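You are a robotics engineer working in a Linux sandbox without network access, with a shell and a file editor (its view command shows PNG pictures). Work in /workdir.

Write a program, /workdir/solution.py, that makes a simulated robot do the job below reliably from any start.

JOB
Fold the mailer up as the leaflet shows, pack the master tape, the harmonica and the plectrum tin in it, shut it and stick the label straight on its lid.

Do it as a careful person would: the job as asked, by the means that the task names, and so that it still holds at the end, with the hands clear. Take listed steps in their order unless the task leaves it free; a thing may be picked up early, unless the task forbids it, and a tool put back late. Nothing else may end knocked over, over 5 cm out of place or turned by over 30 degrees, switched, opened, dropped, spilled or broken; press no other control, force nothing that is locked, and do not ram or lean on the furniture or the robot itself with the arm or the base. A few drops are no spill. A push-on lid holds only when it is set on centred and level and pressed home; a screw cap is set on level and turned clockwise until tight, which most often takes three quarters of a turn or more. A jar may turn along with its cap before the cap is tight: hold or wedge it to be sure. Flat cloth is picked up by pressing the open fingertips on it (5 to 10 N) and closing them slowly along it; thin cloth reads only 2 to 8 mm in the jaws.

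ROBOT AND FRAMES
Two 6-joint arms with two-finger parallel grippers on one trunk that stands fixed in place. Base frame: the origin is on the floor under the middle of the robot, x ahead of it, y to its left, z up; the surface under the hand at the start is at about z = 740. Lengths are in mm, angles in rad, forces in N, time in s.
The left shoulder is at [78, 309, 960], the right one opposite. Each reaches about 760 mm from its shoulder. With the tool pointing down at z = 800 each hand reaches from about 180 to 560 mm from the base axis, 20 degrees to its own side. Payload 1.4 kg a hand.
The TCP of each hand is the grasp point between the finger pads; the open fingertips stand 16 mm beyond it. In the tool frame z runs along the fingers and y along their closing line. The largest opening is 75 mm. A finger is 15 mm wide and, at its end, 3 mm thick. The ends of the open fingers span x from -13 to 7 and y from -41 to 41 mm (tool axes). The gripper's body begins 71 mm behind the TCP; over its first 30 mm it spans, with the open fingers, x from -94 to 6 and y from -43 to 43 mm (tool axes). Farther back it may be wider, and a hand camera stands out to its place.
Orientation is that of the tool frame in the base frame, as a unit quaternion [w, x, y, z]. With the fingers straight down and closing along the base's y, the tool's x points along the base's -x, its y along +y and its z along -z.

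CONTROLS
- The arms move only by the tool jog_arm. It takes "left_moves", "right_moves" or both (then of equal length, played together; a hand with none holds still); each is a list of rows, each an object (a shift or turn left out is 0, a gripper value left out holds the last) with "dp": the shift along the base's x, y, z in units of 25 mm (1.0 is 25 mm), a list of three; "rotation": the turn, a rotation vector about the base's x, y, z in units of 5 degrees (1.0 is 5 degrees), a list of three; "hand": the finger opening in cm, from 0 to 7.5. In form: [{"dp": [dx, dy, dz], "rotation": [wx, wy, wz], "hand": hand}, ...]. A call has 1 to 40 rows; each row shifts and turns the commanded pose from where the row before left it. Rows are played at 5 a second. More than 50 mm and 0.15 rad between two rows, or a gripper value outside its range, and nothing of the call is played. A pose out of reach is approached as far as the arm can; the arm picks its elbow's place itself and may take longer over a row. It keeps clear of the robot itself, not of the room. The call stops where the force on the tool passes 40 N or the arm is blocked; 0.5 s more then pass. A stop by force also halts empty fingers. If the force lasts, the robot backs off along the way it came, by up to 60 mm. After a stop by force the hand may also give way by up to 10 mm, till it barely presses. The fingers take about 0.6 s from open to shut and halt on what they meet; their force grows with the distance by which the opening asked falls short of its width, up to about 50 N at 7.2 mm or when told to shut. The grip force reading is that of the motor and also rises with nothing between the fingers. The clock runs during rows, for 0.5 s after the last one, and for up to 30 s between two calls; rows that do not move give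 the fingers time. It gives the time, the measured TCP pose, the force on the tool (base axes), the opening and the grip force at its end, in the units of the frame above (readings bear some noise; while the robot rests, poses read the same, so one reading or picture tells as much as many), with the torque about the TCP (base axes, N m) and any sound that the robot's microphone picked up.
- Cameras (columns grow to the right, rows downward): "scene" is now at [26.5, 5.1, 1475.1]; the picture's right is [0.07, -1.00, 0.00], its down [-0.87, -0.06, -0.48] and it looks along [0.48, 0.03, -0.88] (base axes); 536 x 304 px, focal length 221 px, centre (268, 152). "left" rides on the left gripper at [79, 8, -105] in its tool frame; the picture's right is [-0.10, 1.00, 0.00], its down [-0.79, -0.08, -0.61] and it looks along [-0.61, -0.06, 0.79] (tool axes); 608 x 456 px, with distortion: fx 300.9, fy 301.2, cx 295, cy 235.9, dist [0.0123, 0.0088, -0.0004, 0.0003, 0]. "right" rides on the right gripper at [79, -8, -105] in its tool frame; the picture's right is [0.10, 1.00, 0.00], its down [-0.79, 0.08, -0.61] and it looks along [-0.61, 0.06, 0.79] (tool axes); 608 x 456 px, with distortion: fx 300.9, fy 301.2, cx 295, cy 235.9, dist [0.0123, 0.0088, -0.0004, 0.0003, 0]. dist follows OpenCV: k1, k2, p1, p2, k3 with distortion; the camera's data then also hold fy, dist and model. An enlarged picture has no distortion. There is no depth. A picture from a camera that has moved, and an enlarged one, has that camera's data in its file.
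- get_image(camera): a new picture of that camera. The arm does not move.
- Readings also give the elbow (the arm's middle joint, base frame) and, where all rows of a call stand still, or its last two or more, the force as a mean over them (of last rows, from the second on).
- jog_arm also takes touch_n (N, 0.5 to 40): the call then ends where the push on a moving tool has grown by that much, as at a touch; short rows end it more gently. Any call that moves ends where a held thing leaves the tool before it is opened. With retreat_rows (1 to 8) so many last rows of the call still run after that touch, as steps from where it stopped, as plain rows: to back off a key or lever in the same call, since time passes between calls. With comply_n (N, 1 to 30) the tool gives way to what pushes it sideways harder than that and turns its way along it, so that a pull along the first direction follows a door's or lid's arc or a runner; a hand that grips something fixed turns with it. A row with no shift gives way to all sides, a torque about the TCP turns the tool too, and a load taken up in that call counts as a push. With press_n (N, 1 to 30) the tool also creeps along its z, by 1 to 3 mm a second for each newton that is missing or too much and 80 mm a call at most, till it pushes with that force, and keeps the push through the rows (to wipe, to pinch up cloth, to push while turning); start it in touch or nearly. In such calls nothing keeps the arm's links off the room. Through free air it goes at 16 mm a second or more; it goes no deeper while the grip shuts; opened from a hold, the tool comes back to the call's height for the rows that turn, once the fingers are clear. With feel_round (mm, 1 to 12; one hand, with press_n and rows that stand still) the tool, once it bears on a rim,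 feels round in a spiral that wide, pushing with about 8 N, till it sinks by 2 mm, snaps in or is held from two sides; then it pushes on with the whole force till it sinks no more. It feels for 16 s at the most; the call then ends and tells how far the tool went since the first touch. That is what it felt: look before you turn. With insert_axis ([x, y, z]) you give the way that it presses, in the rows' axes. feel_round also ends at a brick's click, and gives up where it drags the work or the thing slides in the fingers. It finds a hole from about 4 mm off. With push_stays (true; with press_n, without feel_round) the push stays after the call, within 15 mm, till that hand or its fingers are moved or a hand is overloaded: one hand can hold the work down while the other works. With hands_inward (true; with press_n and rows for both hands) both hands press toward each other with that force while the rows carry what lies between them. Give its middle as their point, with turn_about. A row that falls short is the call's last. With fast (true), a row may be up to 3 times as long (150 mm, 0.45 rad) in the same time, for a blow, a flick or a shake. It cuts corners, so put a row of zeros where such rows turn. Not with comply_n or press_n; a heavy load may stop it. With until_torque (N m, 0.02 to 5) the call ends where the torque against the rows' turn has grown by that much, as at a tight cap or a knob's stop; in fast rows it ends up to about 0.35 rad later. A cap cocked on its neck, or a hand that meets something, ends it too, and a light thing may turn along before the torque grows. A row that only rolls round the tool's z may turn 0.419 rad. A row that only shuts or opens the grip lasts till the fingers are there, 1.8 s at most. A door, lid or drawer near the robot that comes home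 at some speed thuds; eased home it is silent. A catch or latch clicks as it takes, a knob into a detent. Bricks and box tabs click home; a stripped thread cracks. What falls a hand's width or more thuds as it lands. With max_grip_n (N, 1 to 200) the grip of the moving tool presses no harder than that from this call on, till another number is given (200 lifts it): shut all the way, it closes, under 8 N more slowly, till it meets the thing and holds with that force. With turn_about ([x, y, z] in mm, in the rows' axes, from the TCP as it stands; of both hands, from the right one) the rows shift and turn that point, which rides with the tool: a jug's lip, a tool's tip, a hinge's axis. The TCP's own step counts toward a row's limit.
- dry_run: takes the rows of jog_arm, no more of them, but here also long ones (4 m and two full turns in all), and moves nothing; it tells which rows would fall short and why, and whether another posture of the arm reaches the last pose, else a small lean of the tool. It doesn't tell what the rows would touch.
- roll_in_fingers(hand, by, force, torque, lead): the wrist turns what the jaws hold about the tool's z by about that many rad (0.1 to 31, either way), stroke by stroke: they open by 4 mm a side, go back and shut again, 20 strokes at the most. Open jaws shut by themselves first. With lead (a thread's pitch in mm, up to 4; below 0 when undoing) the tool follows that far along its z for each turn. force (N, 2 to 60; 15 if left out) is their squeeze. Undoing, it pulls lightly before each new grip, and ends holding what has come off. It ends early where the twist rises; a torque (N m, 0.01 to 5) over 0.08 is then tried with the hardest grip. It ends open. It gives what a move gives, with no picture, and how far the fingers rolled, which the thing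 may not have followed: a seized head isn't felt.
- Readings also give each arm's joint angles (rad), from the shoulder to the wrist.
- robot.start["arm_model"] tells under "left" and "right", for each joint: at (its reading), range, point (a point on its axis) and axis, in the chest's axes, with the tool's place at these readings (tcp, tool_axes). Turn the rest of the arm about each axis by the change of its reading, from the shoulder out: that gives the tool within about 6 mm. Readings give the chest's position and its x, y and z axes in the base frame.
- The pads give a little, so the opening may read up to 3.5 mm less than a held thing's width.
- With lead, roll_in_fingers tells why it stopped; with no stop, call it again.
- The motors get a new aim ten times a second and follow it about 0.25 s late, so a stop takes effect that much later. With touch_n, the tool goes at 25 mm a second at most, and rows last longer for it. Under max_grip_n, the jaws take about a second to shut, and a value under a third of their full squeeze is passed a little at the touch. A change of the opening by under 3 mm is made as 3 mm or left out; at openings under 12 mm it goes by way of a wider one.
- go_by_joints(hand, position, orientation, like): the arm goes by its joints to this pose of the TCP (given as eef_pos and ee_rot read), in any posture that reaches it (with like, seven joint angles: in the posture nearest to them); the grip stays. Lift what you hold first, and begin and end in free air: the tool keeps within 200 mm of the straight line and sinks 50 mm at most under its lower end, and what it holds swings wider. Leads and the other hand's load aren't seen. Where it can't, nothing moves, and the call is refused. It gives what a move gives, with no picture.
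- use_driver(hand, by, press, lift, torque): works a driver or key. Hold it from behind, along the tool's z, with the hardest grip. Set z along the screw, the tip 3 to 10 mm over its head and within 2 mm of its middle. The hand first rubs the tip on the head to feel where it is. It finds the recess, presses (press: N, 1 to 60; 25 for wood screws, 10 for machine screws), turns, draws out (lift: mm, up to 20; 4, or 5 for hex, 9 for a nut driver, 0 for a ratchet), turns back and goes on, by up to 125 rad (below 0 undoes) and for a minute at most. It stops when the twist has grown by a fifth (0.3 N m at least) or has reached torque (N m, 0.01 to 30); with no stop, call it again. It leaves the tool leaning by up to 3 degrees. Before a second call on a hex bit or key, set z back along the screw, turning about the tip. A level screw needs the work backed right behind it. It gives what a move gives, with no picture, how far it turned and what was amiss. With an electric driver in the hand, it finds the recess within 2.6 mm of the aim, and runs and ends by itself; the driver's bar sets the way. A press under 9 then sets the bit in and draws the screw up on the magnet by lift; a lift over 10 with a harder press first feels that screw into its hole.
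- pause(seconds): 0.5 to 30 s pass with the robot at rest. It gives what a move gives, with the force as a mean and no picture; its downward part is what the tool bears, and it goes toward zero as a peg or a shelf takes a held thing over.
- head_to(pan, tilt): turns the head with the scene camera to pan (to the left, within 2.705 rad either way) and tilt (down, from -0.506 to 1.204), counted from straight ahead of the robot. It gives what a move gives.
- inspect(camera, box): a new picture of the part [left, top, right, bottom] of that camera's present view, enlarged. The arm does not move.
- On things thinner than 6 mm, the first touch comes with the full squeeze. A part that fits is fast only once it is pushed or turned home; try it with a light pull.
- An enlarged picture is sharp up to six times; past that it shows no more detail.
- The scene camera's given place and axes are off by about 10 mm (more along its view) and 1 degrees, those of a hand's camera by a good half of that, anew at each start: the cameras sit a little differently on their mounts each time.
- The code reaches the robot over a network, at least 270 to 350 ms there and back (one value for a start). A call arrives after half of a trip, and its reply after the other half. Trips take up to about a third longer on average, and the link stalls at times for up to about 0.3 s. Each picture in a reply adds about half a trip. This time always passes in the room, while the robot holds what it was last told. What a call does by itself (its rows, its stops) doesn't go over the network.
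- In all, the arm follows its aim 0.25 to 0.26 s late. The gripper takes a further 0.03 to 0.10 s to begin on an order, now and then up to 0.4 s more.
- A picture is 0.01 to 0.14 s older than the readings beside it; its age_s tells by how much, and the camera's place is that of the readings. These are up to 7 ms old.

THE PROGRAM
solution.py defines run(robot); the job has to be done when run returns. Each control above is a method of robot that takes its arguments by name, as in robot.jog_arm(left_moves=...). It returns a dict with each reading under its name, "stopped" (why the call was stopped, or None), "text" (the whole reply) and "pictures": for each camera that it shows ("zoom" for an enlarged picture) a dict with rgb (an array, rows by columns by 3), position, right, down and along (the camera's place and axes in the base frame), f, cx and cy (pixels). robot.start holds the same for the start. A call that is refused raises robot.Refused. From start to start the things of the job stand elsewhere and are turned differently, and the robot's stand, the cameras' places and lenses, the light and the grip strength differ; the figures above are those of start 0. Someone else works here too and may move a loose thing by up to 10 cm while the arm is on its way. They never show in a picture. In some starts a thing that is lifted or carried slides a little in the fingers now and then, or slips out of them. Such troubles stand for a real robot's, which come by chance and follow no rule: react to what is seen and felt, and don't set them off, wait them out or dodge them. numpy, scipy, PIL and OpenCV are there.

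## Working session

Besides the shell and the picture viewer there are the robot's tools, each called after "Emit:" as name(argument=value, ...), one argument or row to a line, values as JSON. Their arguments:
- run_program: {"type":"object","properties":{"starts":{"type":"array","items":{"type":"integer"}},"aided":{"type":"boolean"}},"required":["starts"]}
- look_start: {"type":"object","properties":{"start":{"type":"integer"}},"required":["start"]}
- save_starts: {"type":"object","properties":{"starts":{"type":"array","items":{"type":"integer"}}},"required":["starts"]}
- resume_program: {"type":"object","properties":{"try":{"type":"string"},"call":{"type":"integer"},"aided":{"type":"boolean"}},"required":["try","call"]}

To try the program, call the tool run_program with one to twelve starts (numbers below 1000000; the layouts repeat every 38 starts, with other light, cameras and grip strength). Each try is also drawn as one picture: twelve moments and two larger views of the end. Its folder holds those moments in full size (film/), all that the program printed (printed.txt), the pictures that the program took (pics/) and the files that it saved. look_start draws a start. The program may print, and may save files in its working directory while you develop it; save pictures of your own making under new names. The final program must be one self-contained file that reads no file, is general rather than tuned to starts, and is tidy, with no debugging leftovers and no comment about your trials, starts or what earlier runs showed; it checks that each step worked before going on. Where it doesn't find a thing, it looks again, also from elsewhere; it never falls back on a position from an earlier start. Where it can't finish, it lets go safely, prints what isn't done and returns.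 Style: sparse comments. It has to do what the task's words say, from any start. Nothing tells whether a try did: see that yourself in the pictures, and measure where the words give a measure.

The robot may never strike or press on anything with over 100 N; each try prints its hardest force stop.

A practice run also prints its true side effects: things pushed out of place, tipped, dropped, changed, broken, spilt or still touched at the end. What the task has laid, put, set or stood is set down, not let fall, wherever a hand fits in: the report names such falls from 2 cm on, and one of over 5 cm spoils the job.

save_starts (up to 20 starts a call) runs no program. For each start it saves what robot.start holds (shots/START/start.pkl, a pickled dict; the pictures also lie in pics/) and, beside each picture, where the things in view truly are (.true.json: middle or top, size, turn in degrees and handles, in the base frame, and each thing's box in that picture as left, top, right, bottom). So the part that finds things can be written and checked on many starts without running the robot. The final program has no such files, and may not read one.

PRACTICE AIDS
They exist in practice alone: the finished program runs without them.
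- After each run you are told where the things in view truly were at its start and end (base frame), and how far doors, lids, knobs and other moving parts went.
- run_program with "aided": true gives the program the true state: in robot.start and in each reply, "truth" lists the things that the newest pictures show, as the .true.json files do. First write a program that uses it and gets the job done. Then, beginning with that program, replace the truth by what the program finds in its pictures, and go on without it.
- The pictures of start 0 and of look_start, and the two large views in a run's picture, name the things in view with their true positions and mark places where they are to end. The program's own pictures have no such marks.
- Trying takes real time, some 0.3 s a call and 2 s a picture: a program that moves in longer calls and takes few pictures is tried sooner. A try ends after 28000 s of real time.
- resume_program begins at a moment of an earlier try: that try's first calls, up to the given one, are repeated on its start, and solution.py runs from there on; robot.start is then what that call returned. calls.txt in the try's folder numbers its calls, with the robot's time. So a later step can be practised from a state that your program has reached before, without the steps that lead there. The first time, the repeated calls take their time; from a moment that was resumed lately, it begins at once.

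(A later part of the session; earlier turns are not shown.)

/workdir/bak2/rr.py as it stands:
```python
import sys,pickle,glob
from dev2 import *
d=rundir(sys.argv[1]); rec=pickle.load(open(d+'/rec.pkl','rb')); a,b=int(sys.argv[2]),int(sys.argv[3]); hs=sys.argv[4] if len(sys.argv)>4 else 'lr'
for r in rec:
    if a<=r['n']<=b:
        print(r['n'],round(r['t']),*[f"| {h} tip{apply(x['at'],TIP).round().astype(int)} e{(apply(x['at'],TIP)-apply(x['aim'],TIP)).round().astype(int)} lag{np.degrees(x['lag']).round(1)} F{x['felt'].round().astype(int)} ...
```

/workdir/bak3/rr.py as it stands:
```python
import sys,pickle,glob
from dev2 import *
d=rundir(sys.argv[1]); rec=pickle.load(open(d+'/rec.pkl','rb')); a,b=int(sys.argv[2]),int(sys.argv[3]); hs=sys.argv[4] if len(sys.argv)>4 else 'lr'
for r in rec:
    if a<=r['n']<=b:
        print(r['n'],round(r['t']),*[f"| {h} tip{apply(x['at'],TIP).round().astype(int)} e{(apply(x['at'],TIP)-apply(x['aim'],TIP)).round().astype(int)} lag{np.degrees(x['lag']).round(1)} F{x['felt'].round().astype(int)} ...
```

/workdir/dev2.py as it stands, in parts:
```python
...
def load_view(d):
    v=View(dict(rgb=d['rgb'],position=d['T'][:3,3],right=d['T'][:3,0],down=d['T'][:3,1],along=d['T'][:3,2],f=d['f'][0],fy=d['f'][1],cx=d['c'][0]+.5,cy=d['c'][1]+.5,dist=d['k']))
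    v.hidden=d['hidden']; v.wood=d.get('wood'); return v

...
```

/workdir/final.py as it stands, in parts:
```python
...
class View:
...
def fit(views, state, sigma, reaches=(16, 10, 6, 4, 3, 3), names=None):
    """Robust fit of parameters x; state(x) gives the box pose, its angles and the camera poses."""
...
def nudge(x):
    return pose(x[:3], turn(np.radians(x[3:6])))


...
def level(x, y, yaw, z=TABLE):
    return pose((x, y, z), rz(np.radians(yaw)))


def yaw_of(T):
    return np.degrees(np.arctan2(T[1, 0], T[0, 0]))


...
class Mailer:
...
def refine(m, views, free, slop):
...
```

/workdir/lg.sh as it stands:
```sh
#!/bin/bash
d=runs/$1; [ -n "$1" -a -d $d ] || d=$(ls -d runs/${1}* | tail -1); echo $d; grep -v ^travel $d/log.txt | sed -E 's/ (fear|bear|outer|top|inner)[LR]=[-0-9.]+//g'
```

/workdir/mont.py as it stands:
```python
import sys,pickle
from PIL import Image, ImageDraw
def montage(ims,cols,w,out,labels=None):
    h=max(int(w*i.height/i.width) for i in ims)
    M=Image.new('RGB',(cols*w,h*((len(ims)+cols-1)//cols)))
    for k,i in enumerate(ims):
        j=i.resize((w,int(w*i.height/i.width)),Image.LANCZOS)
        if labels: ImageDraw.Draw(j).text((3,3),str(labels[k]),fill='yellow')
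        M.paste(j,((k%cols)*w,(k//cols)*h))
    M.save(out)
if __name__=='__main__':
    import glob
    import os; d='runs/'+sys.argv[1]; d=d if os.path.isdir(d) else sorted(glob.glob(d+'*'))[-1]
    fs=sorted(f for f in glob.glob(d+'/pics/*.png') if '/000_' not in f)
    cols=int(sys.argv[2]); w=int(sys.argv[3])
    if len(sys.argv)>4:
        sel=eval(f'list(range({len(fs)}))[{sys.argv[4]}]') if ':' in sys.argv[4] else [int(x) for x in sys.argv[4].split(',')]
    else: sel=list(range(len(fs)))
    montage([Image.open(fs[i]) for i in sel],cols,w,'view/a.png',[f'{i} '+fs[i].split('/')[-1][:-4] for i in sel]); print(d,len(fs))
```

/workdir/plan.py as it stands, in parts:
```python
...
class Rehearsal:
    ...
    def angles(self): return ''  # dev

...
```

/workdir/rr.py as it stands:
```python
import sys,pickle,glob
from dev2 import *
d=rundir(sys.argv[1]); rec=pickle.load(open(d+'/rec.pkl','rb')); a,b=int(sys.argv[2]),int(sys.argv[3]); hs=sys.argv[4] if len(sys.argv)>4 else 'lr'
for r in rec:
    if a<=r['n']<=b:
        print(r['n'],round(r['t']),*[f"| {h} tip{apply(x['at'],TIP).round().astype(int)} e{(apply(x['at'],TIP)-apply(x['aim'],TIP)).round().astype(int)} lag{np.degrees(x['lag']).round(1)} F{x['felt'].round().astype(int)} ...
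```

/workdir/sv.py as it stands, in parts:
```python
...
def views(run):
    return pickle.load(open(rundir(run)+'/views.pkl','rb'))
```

```bash
cd /workdir; cat arm.py; python3 - <<'E'
import re
for s in (115,120,117):
    L=[l.split() for l in open(f'runs/085_start{s}/calls.txt')]
    L=[l for l in L if l and l[0].isdigit()]
    print(s,[ (l[0],l[1]) for l in L if l[3]=='go_by_joints'], L[-1])
E
```

```text
from model import *
from functools import lru_cache

TABLE = 740.
HANDS = ('left', 'right')
FRICTION = np.radians([.35, .37, .34, .59, .65, .61])
LOAD_FRICTION = np.radians([.094, .094, .1, .33, .6, .5])
SAG = np.radians([0, .023, .033, 0, 0, 0])
STIFFNESS = np.array([80., 80., 80., 10., 10., 10.])
STRAIN = 74
DELAY = np.array([.3, .3, .3, .75, .75, .75])
FINGER = [(16, -4, 2.5), (-8, -28, 6), (-35, -54, 19), (-49, -78, 27), (-51, -93, 28), (-66, -93, 28)]
TIP, RAIL = np.array([1., 0, 16]), np.array([6., 0, -66])
MODEL_MEAN = np.r_[np.zeros(18), 0, 0, .08, .3, .3, .1, -.15, -.08, -.03, 0, -.05, -.07]
MODEL_SIGMA = np.r_[[10] * 3, 1, 1, 1.5, 1.5, 1, 1, 3, 2, 2, 4, 4, 10, [.5] * 3, .02, .05, .08, .15, .15, .1, [.1] * 6]


def block(x, y, z):
    return np.array([(a, b, c) for a in x for b in y for c in z], float)


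BALL = np.vstack([np.eye(3), -np.eye(3), block(*[(-.58, .58)] * 3)])


def hand_parts(opening):
    """Convex pieces of the gripper and its camera, in the tool frame."""
    parts = []
    for s in (-1, 1):
        cuts = [block((x, 6), (s * opening / 2, s * (opening / 2 + t)), (z,)) for z, x, t in FINGER]
        parts += [np.vstack(pair) for pair in zip(cuts, cuts[1:])]
    return parts + [block((-94, 6), (-44, 44), (-66, -86)), block((-73, -15), (-29, 29), (-86, -140)),
                    block((-94, -70), (-16, 16), (-86, -104)), block((-20, 70), (-12, 12), (-113, -123)),
                    block((66, 98), (-22, 22), (-102, -134))]


def filled(part, step=20):
    """Points throughout a piece that is given by its eight corners."""
    p = part.reshape(2, 2, 2, 3)
    for axis in range(3):
        a, b = np.moveaxis(p, axis, 0)
        p = np.moveaxis(np.linspace(a, b, int(np.abs(b - a).max() / step) + 2), 0, axis)
    return p.reshape(-1, 3)


@lru_cache(None)
def hand_points(opening):
    return np.vstack([filled(p) for p in hand_parts(opening)])


def arm_links(hand, q):
    """From the wrist's motor back to the shoulder: the ends of each link and its radius."""
    p, axes, T = chain(hand, q)
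    ahead = axes[4] * SIDE[hand]
    return ((p[4] + 42 * ahead, p[4] + 62 * ahead, 37), (apply(T, (-44, 0, -140)), p[4], 33),
            (p[4], p[3], 38), (p[3], p[2], 42), (p[2], p[1], 45))


def arm_points(hand, q, opening, links=5):
    balls = [np.linspace(a, b, int(np.linalg.norm(b - a) / 35) + 2)[:, None] + r * BALL for a, b, r in arm_links(hand, q)[:links]]
    return np.vstack([apply(chain(hand, q)[2], hand_points(round(opening)))] + [p.reshape(-1, 3) for p in balls])


def gravity_torque(points, axes, T):
    masses = ((1, (points[1] + points[2]) / 2, 1.4), (2, (points[2] + points[3]) / 2, 1.), (3, points[4], .45),
              (4, points[5], .4), (5, apply(T, (-30, 0, -100)), .8))
    out = np.zeros(6)
    for last, c, m in masses:
        d = c - points[:last + 1]
        out[:last + 1] += .00981 * m * (d[:, 0] * axes[:last + 1, 1] - d[:, 1] * axes[:last + 1, 0])
    return out


def between(A, B, t):
    return pose(A[:3, 3] + t * (B[:3, 3] - A[:3, 3]), turn(t * rotvec(B[:3, :3] @ A[:3, :3].T)) @ A[:3, :3])


def gap(A, B):
    return np.linalg.norm(A[:3, 3] - B[:3, 3]), np.degrees(np.linalg.norm(rotvec(A[:3, :3] @ B[:3, :3].T)))


def read_pose(reply, hand):
    w = reply[hand + '_ee_rot']
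    return pose(reply[hand + '_eef_pos'], Rot.from_quat([*w[1:], w[0]]).as_matrix())


class Arm:
    """One arm: what its motors read, where that truly puts the hand, and what to command."""
    load, contact = np.zeros((0, 3)), TIP

    def __init__(self, hand, reply):
        self.hand, self.side = hand, SIDE[hand]
        self.model = MODEL_MEAN.copy()
        self.command = read_pose(reply, hand)
        self.mount = inv(self.command) @ View(reply['pictures'][hand]).T
        self.read(reply)
        self.grip = self.opening
        self.way = np.zeros(6)
        self.aim = self.at
        self.push = np.zeros(3)
        self.sightings, self.fingers, self.lost = [], None, False

    def read(self, reply):
        self.q = ik(self.hand, read_pose(reply, self.hand))[0]
        self.lag = ik(self.hand, self.command)[0] - self.q
        self.opening = reply[self.hand + '_opening']
        self.felt = np.array(reply.get(self.hand + '_mean force', reply[self.hand + '_wrist_force']))

    def true_pose(self, q, way, model=None):
        m = self.model if model is None else model
        off = m[6:12] + m[18:24] * gravity_torque(*chain(self.hand, q)) + m[24:] * way
        centre = pose((380, 0, 800))
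        return centre @ nudge(m[:6]) @ inv(centre) @ chain(self.hand, q + np.radians(off))[2]

    @property
    def slack(self):
        return np.clip(np.degrees(self.lag) / .4, -1, 1)

    @property
    def at(self):
        return self.true_pose(self.q, self.slack)

    def lens(self, model=None):
        return self.mount @ nudge((self.model if model is None else model)[12:18])

    def joints_for(self, T, way=0):
        N = T
        for _ in range(3):
            q, margin = ik(self.hand, N)
            N = N @ inv(self.true_pose(q, way)) @ T if margin > -.3 and np.allclose(chain(self.hand, q)[2], N, atol=1) else N
        return ik(self.hand, N)

    def margin(self, T):
        return self.joints_for(T)[1]

    def yielding(self, q, force, way=0):
        """How far each motor has to be driven past q for the joints to move this way and the hand to push with this force."""
        points, axes, T = chain(self.hand, q)
        torque, weight = np.cross(axes, apply(T, self.contact) - points) @ force / 1000, gravity_torque(points, axes, T)
        torque *= STRAIN / max(STRAIN, np.linalg.norm(self.compliance(q, 0 * TIP, self.contact) @ force))
        return torque / STIFFNESS + way * (FRICTION + LOAD_FRICTION * np.abs(torque - weight)) - SAG * weight

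    def compliance(self, q, point=TIP, contact=TIP):
        """How far a point of the hand gives to a force on the contact, in mm/N."""
        points, axes, T = chain(self.hand, q)
        moved, pushed = (np.cross(axes, apply(T, p) - points) for p in (point, contact))
        return moved.T @ (pushed / STIFFNESS[:, None]) / 1000

    def rows(self, poses, pushes):
        """Commanded poses that lead the joints' friction and delay, so that the hand itself follows the given ones."""
        path, drive = [self.q], []
        for T, push in zip(poses, pushes):
            q = self.joints_for(T, self.way)[0]
            self.way = np.clip(self.way + (q - path[-1]) / np.radians(.12), -1, 1)
            path.append(q)
            drive.append(q + self.yielding(q, push, self.way))
        for i in range(len(drive) - 1):
            drive[i] += DELAY * (path[i + 2] - path[i]) / 2
        return [chain(self.hand, np.clip(u, Q_LOW + .004, Q_HIGH - .004))[2] for u in drive]

    def links(self):
        return [np.vstack([a + 1.4 * r * BALL, b + 1.4 * r * BALL]) for a, b, r in arm_links(self.hand, ik(self.hand, self.at)[0])]
115 [('218', '542.6'), ('226', '561.7'), ('255', '619.2'), ('257', '621.6'), ('320', '747.3'), ('322', '749.7')] ['467', '1059.7', 's', 'inspect']
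120 [('212', '512.3'), ('253', '615.3'), ('452', '1020.8'), ('454', '1025.7')] ['503', '1120.3', 's', 'inspect']
117 [('220', '526.8'), ('261', '631.3'), ('444', '1004.8'), ('446', '1009.4')] ['494', '1118.8', 's', 'inspect']
```

```bash
cd /workdir; cat > seq.py <<'E'
import sys,glob,os
from mont import *
d='runs/'+sys.argv[1]; a,b=int(sys.argv[2]),int(sys.argv[3])
L=[l.split() for l in open(d+'/calls.txt')]; L=[l for l in L if l and l[0].isdigit()]
fs=sorted(f for f in glob.glob(d+'/pics/*.png') if '/000_' not in f)
pc=[l for l in L if l[3] in('inspect','get_image')]
assert len(pc)==len(fs),(len(pc),len(fs))
print(' '.join(f"{l[0]}:{l[3][0]}{float(l[1])-float(k[1]):.1f}" for k,l in zip(L,L[1:]) if a<=int(l[0])<=b))
sel=[(l,f) for l,f in zip(pc,fs) if a<=int(l[0])<=b and (len(sys.argv)<6 or any(k in f for k in sys.argv[5].split(',')))]
cols=int(sys.argv[4]) if len(sys.argv)>4 else 4
montage([Image.open(f) for _,f in sel],cols,1400//cols,'view/a.png',[f'call {l[0]} t={l[1]} '+f.split('/')[-1][:-4] for l,f in sel])
E
python3 seq.py 085_start120 430 475 4; cat label.py
```

```text
430:j1.3 431:j1.8 432:j1.5 433:j1.2 434:j4.1 435:j2.3 436:j2.5 437:j3.5 438:j3.5 439:i0.4 440:g0.4 441:g0.5 442:i6.0 443:j3.6 444:i0.3 445:j9.2 446:g0.4 447:j2.5 448:j1.3 449:j1.6 450:j2.3 451:j1.6 452:g1.1 453:j3.8 454:g1.1 455:j1.2 456:i0.3 457:g0.6 458:g0.5 459:i1.5 460:j3.6 461:i0.3 462:j6.9 463:g0.4 464:i0.6 465:j2.4 466:j1.9 467:j4.5 468:i0.4 469:g0.4 470:j3.7 471:j5.1 472:i0.4 473:j1.4 474:i0.3 475:j1.5
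from pack import *


def bent(angle):
    """The label's near end, turned up about the feeder's lip."""
    return pose((0, -15, 0), rx(-np.radians(angle))) @ pose((0, 15, 0))


def label_grasp(slant, flip):
    """The hand in the frame of the label's near end."""
    return tip_pose((0, -30, 0), rz(np.radians(slant)) @ tool_axes((0, 1, 0), (flip, 0, 0)))


def label_place(box):
    return box @ level(21, -1, 0, 71)


def confirm_label(rig, m):
    def shows(view):
        uv = view.project(points)
        white = view.sample(view.weighed(white=1), uv, 0)[view.inside(uv) & (view.sample(view.hidden, uv, 0) == 0)]
        log('label shows', len(white) / len(uv), white.sum() / max(len(white), 1))
        return white.sum() >= .4 * len(white) - .05 * len(uv)
    points = apply(rig.label, filled(block((-24, 24), (-37, 37), (0, 0)), 4))
    if not (isinstance(rig, Rehearsal) or shows(rig.look('left')) or shows(masked(rig.zoom(points), m))):
        raise Failed('the label is no longer where it was')


def take_label(rig, m, grasp, pitch):
    L = rig.left

    def at(y, z):
        return rig.label @ pose((0, y, z)) @ bent(pitch) @ grasp
    go(rig, m, L, at(-35, -2), 40, rest=1)
    confirm_label(rig, m)
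    rig.move({L: [at(-15, -2), at(2, -2)]}, speed=7, rest=1)
    rig.move({L: at(0, 0)}, grip={L: 0}, rest=4)
    rig.move({L: [at(0, 12), at(8, 36), at(8, 75), at(-20, 100)]}, speed=7)
    L.load, L.source = apply(inv(grasp) @ bent(8), filled(corners(LABEL))), at(0, 2)


def plan_label(rig, m):
    """How to hold the label, and how steeply at the feeder and at the lid."""
    def work(rig, m, grasp, up, down):
        take_label(rig, m, grasp, up)
        rig.move({rig.left: [label_place(m.T) @ pose((0, y, z)) @ bent(down) @ grasp for y, z in ((15, 65), (2, 13), (-35, 9), (-55, 35))]})
    options = [(abs(slant) / 8 + abs(up - 25) / 3 + abs(down - 25) / 3, (label_grasp(slant, flip), up, down))
               for slant, flip, up, down in product(range(-50, 31, 5), (-1, 1), (15, 25, 35, 45), (20, 25, 35))]
    plan, _ = choose(rig, m, work, options, np.vstack([m.cloud(), obstacles(rig, 'feeder')]))
    log('label plan', plan[0][:3, 2], plan[0][0, 0], plan[1:], _)
    return plan


def lay_label(rig, m, grasp, pitch):
    L, R = rig.arms
    touch = 75 * np.sin(np.radians(pitch + 7))

    def at(y, z):
        return label_place(m.T) @ pose((0, y, z)) @ bent(pitch) @ grasp
    ahead = 75 - 75 * np.cos(np.radians(pitch + 7))
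    go(rig, m, L, at(ahead, touch + 20), rest=1)
    for _ in range(2):
        view = rig.zoom(apply(label_place(m.T), block((-70, 70), (-70, 70), (0, 60))), 0)
        held = L.at @ inv(grasp)
        T, share = fit_block(view, LABEL, lambda x: held @ level(*x[:3], 0) @ bent(8 + x[3]), (8, 4, 6, 2))
        slip = inv(held) @ T
        log('held label', slip[:3, 3], yaw_of(slip), share, T[:3, 3], yaw_of(T), rig.truth.get('label'))
        if share < .5:
            raise Failed('the label is not in the hand')
        grasp = inv(level(*slip[:2, 3], yaw_of(slip), 0)) @ grasp
        rig.move({L: at(ahead, touch + 20)}, speed=8, rest=1)
    L.load = L.load[:0]
    rig.move({L: [at(ahead, touch), at(ahead * .55, touch * .65), at(2, 13)]}, speed=5, rest=1)
    rest = tip_pose(apply(label_place(m.T), (3, 30, 0)), hand_axes(R, 35, 0, 70))
    go(rig, m, R, raised(rest, 45), 0)
    hold(rig, R, rest, 6)
    rig.move({L: at(2, 16)}, grip={L: 12}, rest=3)
    rig.move({L: [at(-12, 11), at(-35, 9), at(-55, 35)]}, speed=6)
    stand_by(rig, m, L)
    let_go(rig, R, raised(rest, 40))


def press_label(rig, m):
    R = rig.right

    def at(y, z=0):
        return tip_pose(apply(label_place(m.T), (0, y, z)), m.T[:3, :3] @ rz(np.pi / 2) @ hand_axes(R, 0, 15))
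    go(rig, m, R, at(30, 40), 28)
    for y in (30, 0, -30):
        hold(rig, R, at(y), 8)
        rig.move({}, rest=4, push={R: R.push})
        let_go(rig, R, at(y, 14))
    rig.move({R: at(-30, 50)})


def label_on_lid(rig, m):
    T, found = spot(rig.zoom(m.points()), LABEL, TABLE + 72, m.T[:3, 3], 60)
    log('label', (inv(m.T) @ T)[:3, 3], yaw_of(inv(m.T) @ T), found)
    return inv(m.T) @ T if found else None
```

View /workdir/view/a.png

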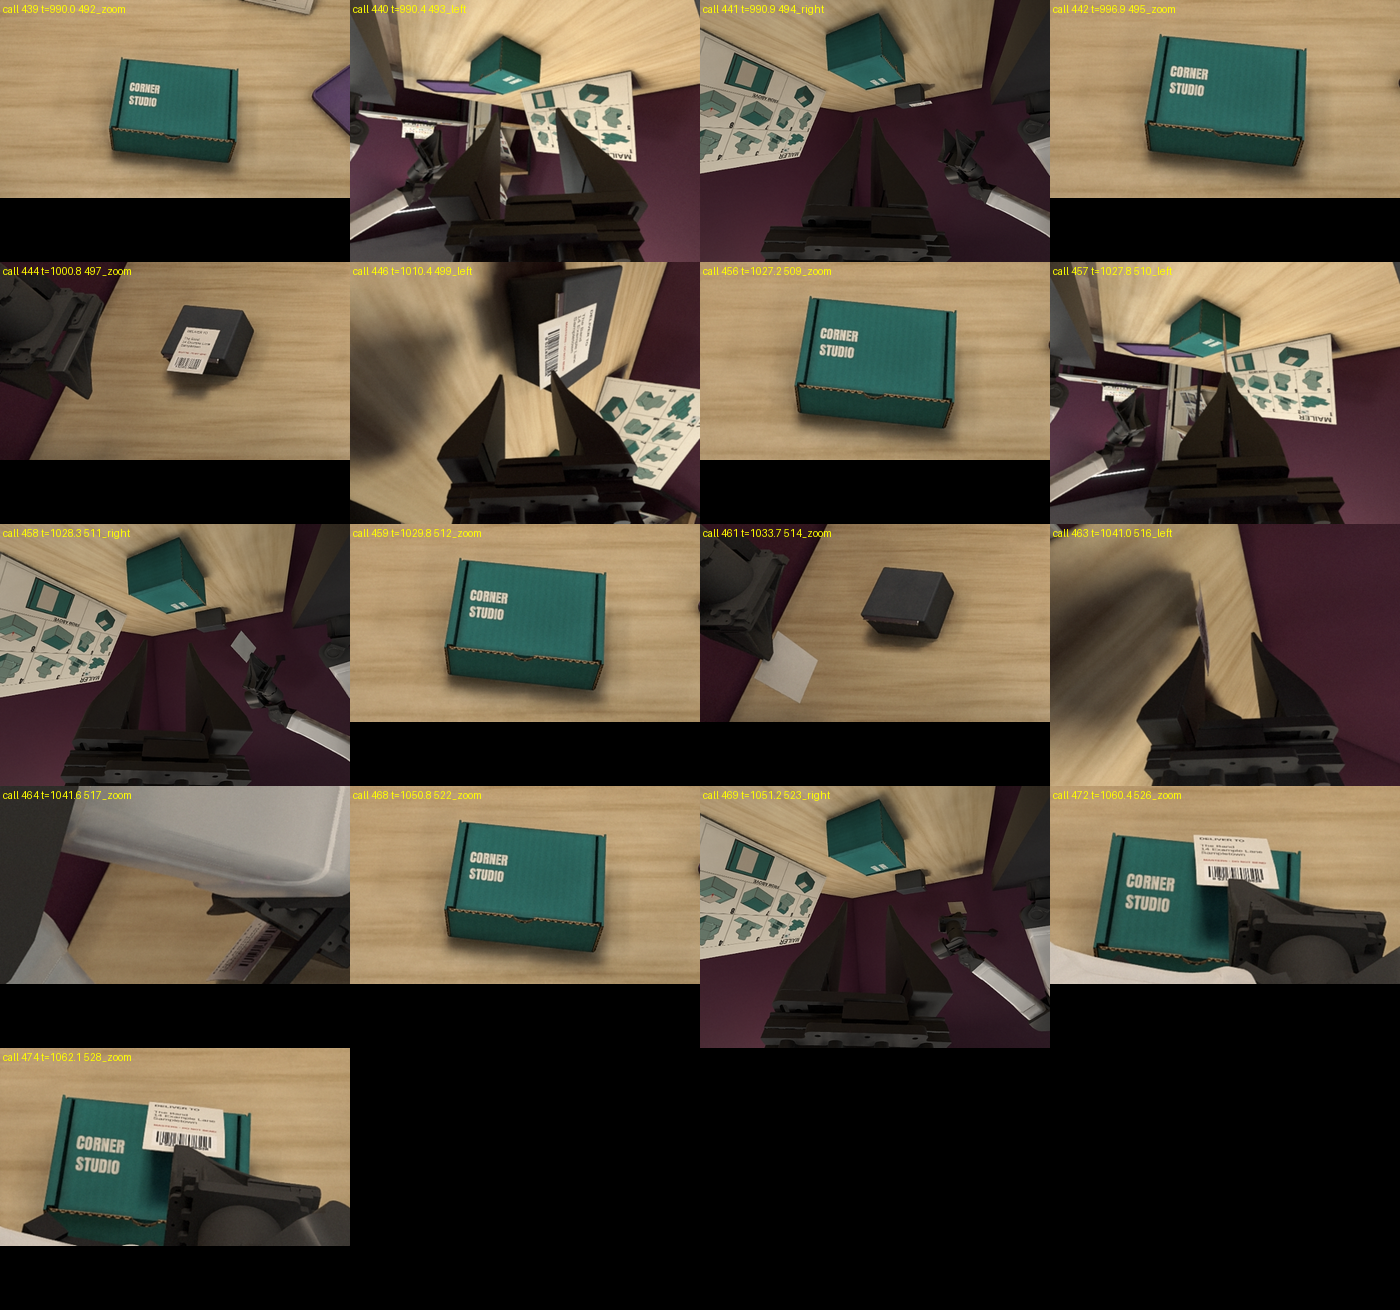

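```bash
cd /workdir; ./lg.sh 086_start120 | grep -A22 '== label' | cut -c1-200; python3 rr.py 086_start120 460 470 l; grep -h 'label plan' runs/08[1-6]_*/log.txt | cut -c1-100
```

```text
== label
spot label [416.3  13.2 812. ] 90.73 -0.3 0.36
label [-52.7  12.3  72. ] -172.44 False
spot label [412.8 381.5 815. ] 84.61 0.98 1.0
find [[417.0, 378.0, 815.0], -96.0]
label plan [0.4 0.9 0. ] 0.91 (25, 25) 4.02
label shows 0.66 1.0
locate [397.9 -37.5] -96.75 {} moved [-0.1  0.   0.1] 526 747
   truth [406.0, -41.0, 741.0] -96.0 @406,-41,0,-96 front=89.3 lid=91.3 wingR=98.1
held label [-6.4 -2.9 -1.4] 0.29 1.0 [401.2 -53.2 863.8] -96.69 {'name': 'label', 'centre': [412.0, -59.0, 859.0], 'size': [64.0, 90.0, 0.0], 'yaw': -96.0, 'tilt': 32, 'foot_top_z': [836.0, 883.0], 'n
held label [-0.3  0.2 -1.5] -0.08 1.0 [403.6 -59.1 863. ] -96.74 {'name': 'label', 'centre': [415.0, -64.0, 859.0], 'size': [64.0, 90.0, 0.0], 'yaw': -96.0, 'tilt': 32, 'foot_top_z': [836.0, 882.0], '
  TIGHT 468 hands 84 joint margins [ 1.4 51.6]
locate [397.5 -37.6] -96.81 {} moved [ 0.2 -0.4 -0.1] 854 1190
   truth [406.0, -41.0, 741.0] -96.0 @406,-41,0,-96 lid=91.5 wingR=98.1
spot label [399.1 -57.9 812. ] 82.8 0.76 1.0
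label [19.9  4.  72. ] 179.61 True
CHECKPOINT label call 490 t 1117.0
460 1058 | l tip[379 -63 876] e[0 0 0] lag[ 0.3  0.6 -1.   1.9  0.4  0.7] F[-1  2  2] p[0 0 0]
462 1060 | l tip[379 -62 874] e[ 0  1 -2] lag[ 0.4 -1.2 -1.   1.2  0.1  0.8] F[ 0  0 -2] p[0 0 0]
463 1063 | l tip[371 -62 829] e[ 1  0 -1] lag[ 0.7  0.5  0.7 -0.7  1.1  0.9] F[2 0 2] p[0 0 0]
464 1067 | l tip[370 -62 829] e[ 1  0 -1] lag[ 0.6  0.5  0.5 -0.5  0.9  0.8] F[2 0 1] p[0 0 0]
465 1068 | l tip[370 -62 829] e[ 1  0 -1] lag[ 0.5  0.5  0.5 -0.5  0.9  0.8] F[2 0 1] p[0 0 0]
466 1071 | l tip[370 -62 829] e[1 0 0] lag[ 0.6  0.5  0.5 -0.4  1.   0.8] F[1 0 2] p[0 0 0]
467 1073 | l tip[371 -61 828] e[ 1  1 -4] lag[ 0.6 -2.1  0.6  2.   0.8  0.8] F[ 1 -1 -2] p[0 0 0]
468 1076 | l tip[314 -55 849] e[ 1  0 -2] lag[ 0.6 -1.9  0.6  1.9  1.   0.9] F[ 2 -1 -3] p[0 0 0]
469 1082 | l tip[290 261 938] e[ 0  1 -2] lag[-0.2 -0.9 -1.2  0.7 -1.  -0.3] F[ 0 -1 -1] p[0 0 0]
470 1084 | l tip[289 261 939] e[-1  1 -1] lag[-0.1 -0.8 -1.2  0.5 -0.9 -0. ] F[ 0  0 -2] p[0 0 0]
label plan [0. 1. 0.] -1.0 (25, 25) 9.16
label plan [-0.3  1.   0. ] -0.97 (25, 25) 9.18
label plan [0. 1. 0.] -1.0 (25, 25) 10.13
label plan [-0.2  1.   0. ] -0.98 (25, 25) 7.98
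label plan [-0.2  1.   0. ] -0.98 (25, 25) 7.98
label plan [-0.2  1.   0. ] -0.98 (25, 25) 7.98
label plan [-0.2  1.   0. ] -0.98 (25, 25) 7.98
label plan [-0.2  1.   0. ] -0.98 (25, 25) 7.98
label plan [-0.2  1.   0. ] -0.98 (25, 25) 7.98
label plan [0. 1. 0.] -1.0 (25, 25) 9.56
label plan [0. 1. 0.] -1.0 (25, 25) 9.66
label plan [0.3 0.9 0. ] 0.94 (25, 25) 7.53
label plan [0. 1. 0.] -1.0 (25, 25) 7.97
label plan [-0.1  1.   0. ] -1.0 (25, 25) 9.82
label plan [0. 1. 0.] -1.0 (25, 25) 7.87
label plan [0.3 0.9 0. ] 0.94 (25, 25) 7.88
label plan [-0.2  1.   0. ] -0.98 (25, 25) 8.28
label plan [-0.2  1.   0. ] -0.98 (25, 25) 9.32
label plan [0. 1. 0.] -1.0 (25, 25) 8.81
label plan [-0.3  1.   0. ] -0.97 (25, 25) 9.53
label plan [-0.3  1.   0. ] -0.97 (25, 25) 9.53
label plan [-0.3  1.   0. ] -0.97 (25, 25) 9.53
label plan [-0.3  1.   0. ] -0.97 (25, 25) 9.53
label plan [-0.3  1.   0. ] -0.97 (25, 25) 9.53
label plan [-0.3  1.   0. ] -0.97 (25, 25) 9.53
label plan [-0.3  1.   0. ] -0.97 (25, 25) 9.53
label plan [0. 1. 0.] -1.0 (25, 25) 9.74
label plan [0.2 1.  0. ] 0.98 (25, 25) 6.04
label plan [0. 1. 0.] -1.0 (25, 25) 6.32
label plan [0. 1. 0.] -1.0 (25, 25) 8.66
label plan [0. 1. 0.] -1.0 (25, 25) 7.39
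label plan [-0.3  0.9  0. ] -0.94 (25, 25) 7.25
label plan [0.4 0.9 0. ] 0.91 (25, 25) 4.02
label plan [-0.3  1.   0. ] -0.97 (25, 25) 7.41
```

```bash
cd /workdir; python3 seq.py 085_start115 200 330 5 zoom
```

```text
200:j1.3 201:j3.5 202:j1.5 203:j3.9 204:j6.0 205:j1.8 206:j1.7 207:j2.1 208:j1.5 209:j1.5 210:j1.5 211:j1.3 212:j2.1 213:j2.3 214:j1.9 215:j1.5 216:j1.7 217:j2.2 218:g1.1 219:j4.1 220:j4.6 221:j1.7 222:j1.9 223:j1.9 224:j1.7 225:j2.1 226:g1.1 227:j4.2 228:i0.4 229:g0.6 230:g0.5 231:j4.6 232:i0.5 233:i0.8 234:i0.8 235:j3.7 236:g0.4 237:j2.1 238:j1.9 239:j3.1 240:j1.9 241:j6.8 242:i0.4 243:g0.6 244:g0.6 245:j4.2 246:j2.2 247:j1.3 248:j1.3 249:j1.7 250:j2.7 251:j4.6 252:j1.1 253:j1.7 254:j1.7 255:g1.1 256:j1.3 257:g1.1 258:j4.0 259:i0.4 260:g0.5 261:g0.6 262:j5.0 263:i0.4 264:i0.7 265:j1.6 266:i0.4 267:i0.7 268:i0.7 269:j4.3 270:g0.3 271:j2.3 272:j1.9 273:j3.7 274:j1.9 275:j8.4 276:i0.4 277:g0.5 278:g0.6 279:j3.6 280:j2.1 281:j1.3 282:j1.3 283:j1.7 284:j2.5 285:j7.2 286:i0.4 287:g0.6 288:i1.1 289:j1.7 290:i0.4 291:i0.6 292:i0.7 293:j3.6 294:j2.3 295:j1.9 296:j1.7 297:j1.7 298:j1.7 299:j3.2 300:g0.4 301:j2.4 302:j1.8 303:j3.7 304:j2.1 305:j9.6 306:j1.2 307:i0.4 308:g0.6 309:g0.5 310:j3.4 311:j2.1 312:j1.3 313:j1.2 314:j1.7 315:j2.3 316:j4.9 317:j1.1 318:j1.6 319:j1.7 320:g1.1 321:j1.3 322:g1.1 323:j4.2 324:i0.3 325:g0.6 326:g0.6 327:j4.8 328:i0.4 329:i0.7 330:j1.5
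```

View /workdir/view/a.png

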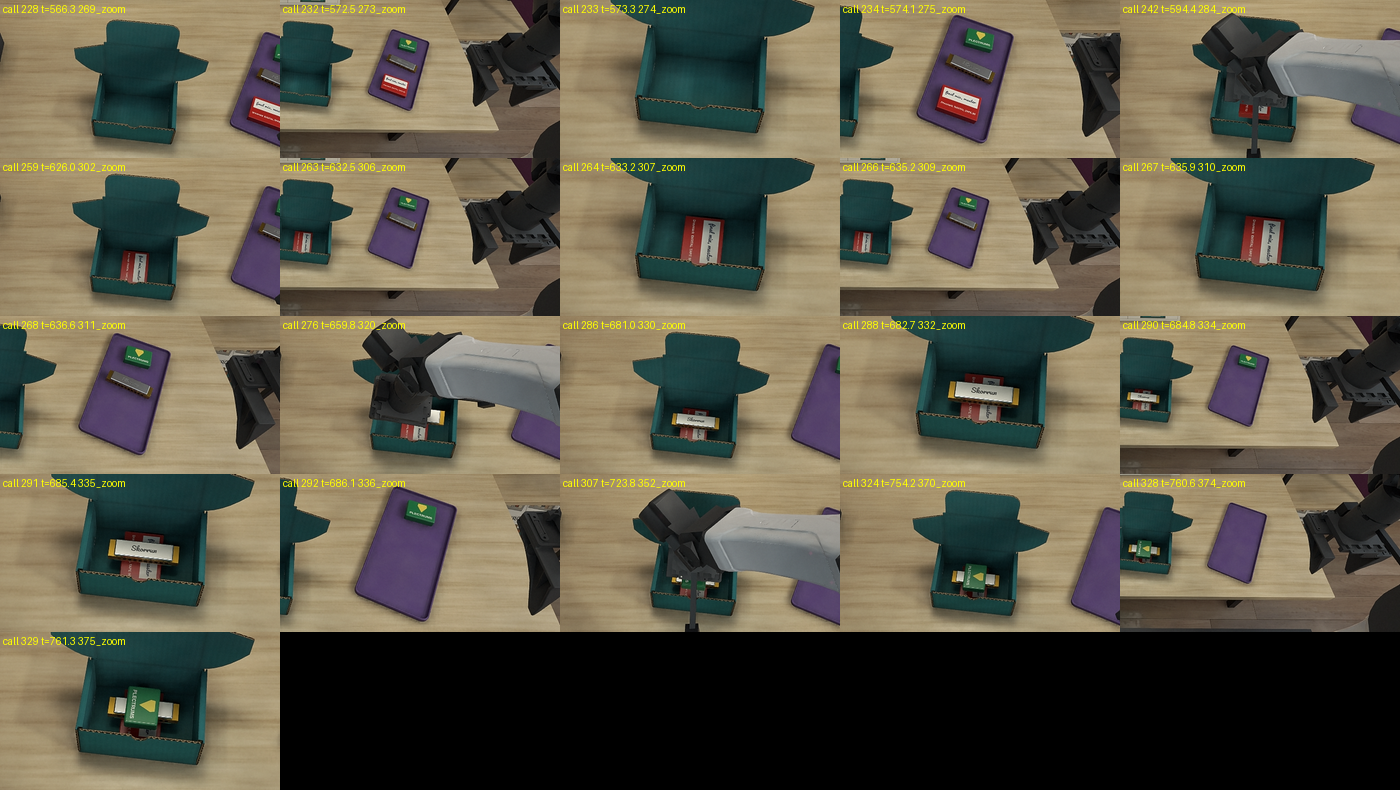

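```bash
cd /workdir; cat > y1.py <<'E'
import sys,json,glob
from PIL import Image
from job import *
np.set_printoptions(precision=1, suppress=True, linewidth=200)
def view(f):
    d=json.load(open(f[:-4]+'.json')); d['rgb']=np.array(Image.open(f).convert('RGB')); v=View(d); v.hidden=np.zeros(v.size[::-1],np.uint8); return v
base=dict(front=88,back=88,lid=0,tuck=60,wingR=95,wingL=0,**{k+s:90 for k in('outer','top','inner','fear','bear') for s in 'LR'})
d='runs/085_start122/pics/'
for n,w,lid in ((421,0,0),(427,0,0),(461,0,0),(481,70,0),(514,60,20),(548,60,20)):
    fs=[f for k in range(3) for f in glob.glob(d+f'{n+k}_*.png')]
    vs=[view(f) for f in fs]
    m=Mailer(level(395,-55,-96),{**base,'wingL':w,'lid':lid,**(dict(tuck=0,wingR=0) if n<440 else {})})
    free=['lid','tuck','wingL','wingR']
    def state(x): return m.T@level(*x[:3],0),{**m.angles,**{k:m.angles[k]+e for k,e in zip(free,x[3:])}},[v.T@nudge(x[7+6*i:]) for i,v in enumerate(vs)]
    x,C,g,t=fit(vs,state,[15,15,5,12,12,15,12]+[3]*3+[.5]*3+([10]*3+[3]*3)*(len(vs)-1),(50,40,30,20,12,7,4,3))
    T,A,_=state(x); print(n,len(vs),T[:2,3],round(yaw_of(T),1),{k:round(A[k]) for k in free},g,t)
E
python3 y1.py
```

```text
421 1 [394.7 -52.9] -96.7 {'lid': 0, 'tuck': 0, 'wingL': 0, 'wingR': 0} 192 216
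427 3 [394.  -56.8] -96.9 {'lid': 1, 'tuck': -1, 'wingL': 1, 'wingR': 1} 910 1236
461 3 [396.5 -60.3] -97.1 {'lid': -1, 'tuck': 63, 'wingL': 1, 'wingR': 94} 880 1263
481 3 [395.2 -57.1] -97.1 {'lid': -10, 'tuck': 65, 'wingL': 69, 'wingR': 99} 904 1294
514 3 [399.3 -54.6] -97.2 {'lid': 9, 'tuck': 67, 'wingL': 62, 'wingR': 96} 858 1266
548 3 [394.6 -50.2] -97.4 {'lid': 10, 'tuck': 61, 'wingL': 61, 'wingR': 95} 500 696
```

```bash
cd /workdir; cat > y2.py <<'E'
import sys,json,glob,pickle
from PIL import Image
from job import *
from dev2 import load_view
np.set_printoptions(precision=1, suppress=True, linewidth=200)
def view(f):
    d=json.load(open(f[:-4]+'.json')); d['rgb']=np.array(Image.open(f).convert('RGB')); v=View(d); v.hidden=np.zeros(v.size[::-1],np.uint8); return v
base=dict(front=88,back=88,lid=0,tuck=60,wingR=95,wingL=0,**{k+s:90 for k in('outer','top','inner','fear','bear') for s in 'LR'})
d='runs/085_start122/pics/'
def trial(m,vs,free,rivals):
    out=[]
    for r in rivals:
        g=Mailer(m.T,{**m.angles,**r}); s=refine(g,vs,free,(8,8,3)); out.append(f"{s:.3f} "+','.join(str(round(g.angles[k])) for k in free))
    print('   ',' | '.join(out))
for n,w,lid in ((461,0,0),(481,70,0),(514,60,20),(548,60,20)):
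    fs=[f for k in range(3) for f in glob.glob(d+f'{n+k}_*.png')]
    vs=[view(f) for f in fs]
    m=Mailer(level(395,-55,-96),{**base,'wingL':w,'lid':lid})
    free=['lid','tuck','wingL','wingR']
    def state(x): return m.T@level(*x[:3],0),{**m.angles,**{k:m.angles[k]+e for k,e in zip(free,x[3:])}},[v.T@nudge(x[7+6*i:]) for i,v in enumerate(vs)]
    x,C,g,t=fit(vs,state,[15,15,5,12,12,15,12]+[3]*3+[.5]*3+([10]*3+[3]*3)*(len(vs)-1),(50,40,30,20,12,7,4,3))
    T,A,cams=state(x)
    for v,c in zip(vs,cams): v.T=c
    print(n,{k:round(A[k]) for k in free})
    m=Mailer(T,{**base,'wingL':85})
    trial(m,vs,dict(lid=8,wingL=15),[{},dict(wingL=55),dict(wingL=0)])
    trial(m,vs,dict(lid=10,tuck=10,wingL=10,wingR=10),[{},dict(lid=20),dict(lid=20,wingL=60),dict(lid=45)])
for run in ('086_start122','086_start115','086_start118','086_start120','083_start108','083_start110'):
    cp,e=pickle.load(open(f'runs/{run}/cp_wing.pkl','rb')); m=e['m']
    vs=[load_view(v) for v in pickle.load(open(f'runs/{run}/views.pkl','rb')) if cp['n']-3<v['n']<=cp['n']]
    m.angles['wingL']=85
    print(run,len(vs)); trial(m,vs,dict(lid=8,wingL=15),[{},dict(wingL=55),dict(wingL=0)])
    cp,e=pickle.load(open(f'runs/{run}/cp_flaps.pkl','rb')); m=e['m']
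    vs=[load_view(v) for v in pickle.load(open(f'runs/{run}/views.pkl','rb')) if cp['n']-3<v['n']<=cp['n']]
    m.angles['wingR']=85
    trial(m,vs,dict(lid=8,tuck=15,wingR=15),[{},dict(wingR=55),dict(wingR=0)])
E
python3 y2.py
```

```text
461 {'lid': -1, 'tuck': 63, 'wingL': 1, 'wingR': 94}
    0.617 -1,82 | 0.605 -1,55 | 0.677 -1,1
    0.647 -1,63,82,95 | 0.533 16,60,80,95 | 0.515 16,60,60,96 | 0.441 39,60,85,94
481 {'lid': -10, 'tuck': 65, 'wingL': 69, 'wingR': 99}
    0.645 -10,81 | 0.637 -10,65 | 0.614 -10,6
    0.718 -10,65,82,99 | 0.462 20,62,82,96 | 0.451 19,62,60,96 | 0.419 33,60,81,95
514 {'lid': 9, 'tuck': 67, 'wingL': 62, 'wingR': 96}
    0.618 9,81 | 0.623 9,62 | 0.535 9,1
    0.686 10,67,81,96 | 0.676 10,67,81,96 | 0.675 10,67,62,96 | 0.435 39,60,76,95
548 {'lid': 10, 'tuck': 61, 'wingL': 61, 'wingR': 95}
    0.711 10,82 | 0.714 10,61 | 0.640 10,0
    0.709 10,61,82,95 | 0.715 10,61,82,95 | 0.719 10,61,61,95 | 0.483 43,60,85,95
086_start122 3
    0.755 0,85 | 0.741 0,53 | 0.698 0,5
    0.748 4,64,91 | 0.745 4,64,54 | 0.713 4,64,-3
086_start115 3
    0.813 0,87 | 0.792 0,58 | 0.772 0,9
    0.820 3,59,90 | 0.805 3,59,53 | 0.762 2,59,3
086_start118 3
    0.829 1,98 | 0.817 1,54 | 0.779 1,0
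    0.826 5,61,93 | 0.807 5,61,56 | 0.788 5,61,10
086_start120 3
    0.778 0,89 | 0.752 0,51 | 0.732 0,-1
    0.770 5,60,88 | 0.761 5,60,54 | 0.762 5,60,0
083_start108 3
    0.785 1,85 | 0.767 1,50 | 0.731 1,10
    0.760 3,59,91 | 0.765 3,59,49 | 0.706 3,59,1
083_start110 3
    0.758 0,86 | 0.727 0,60 | 0.695 0,9
    0.817 2,59,89 | 0.797 2,59,49 | 0.762 2,59,1
```

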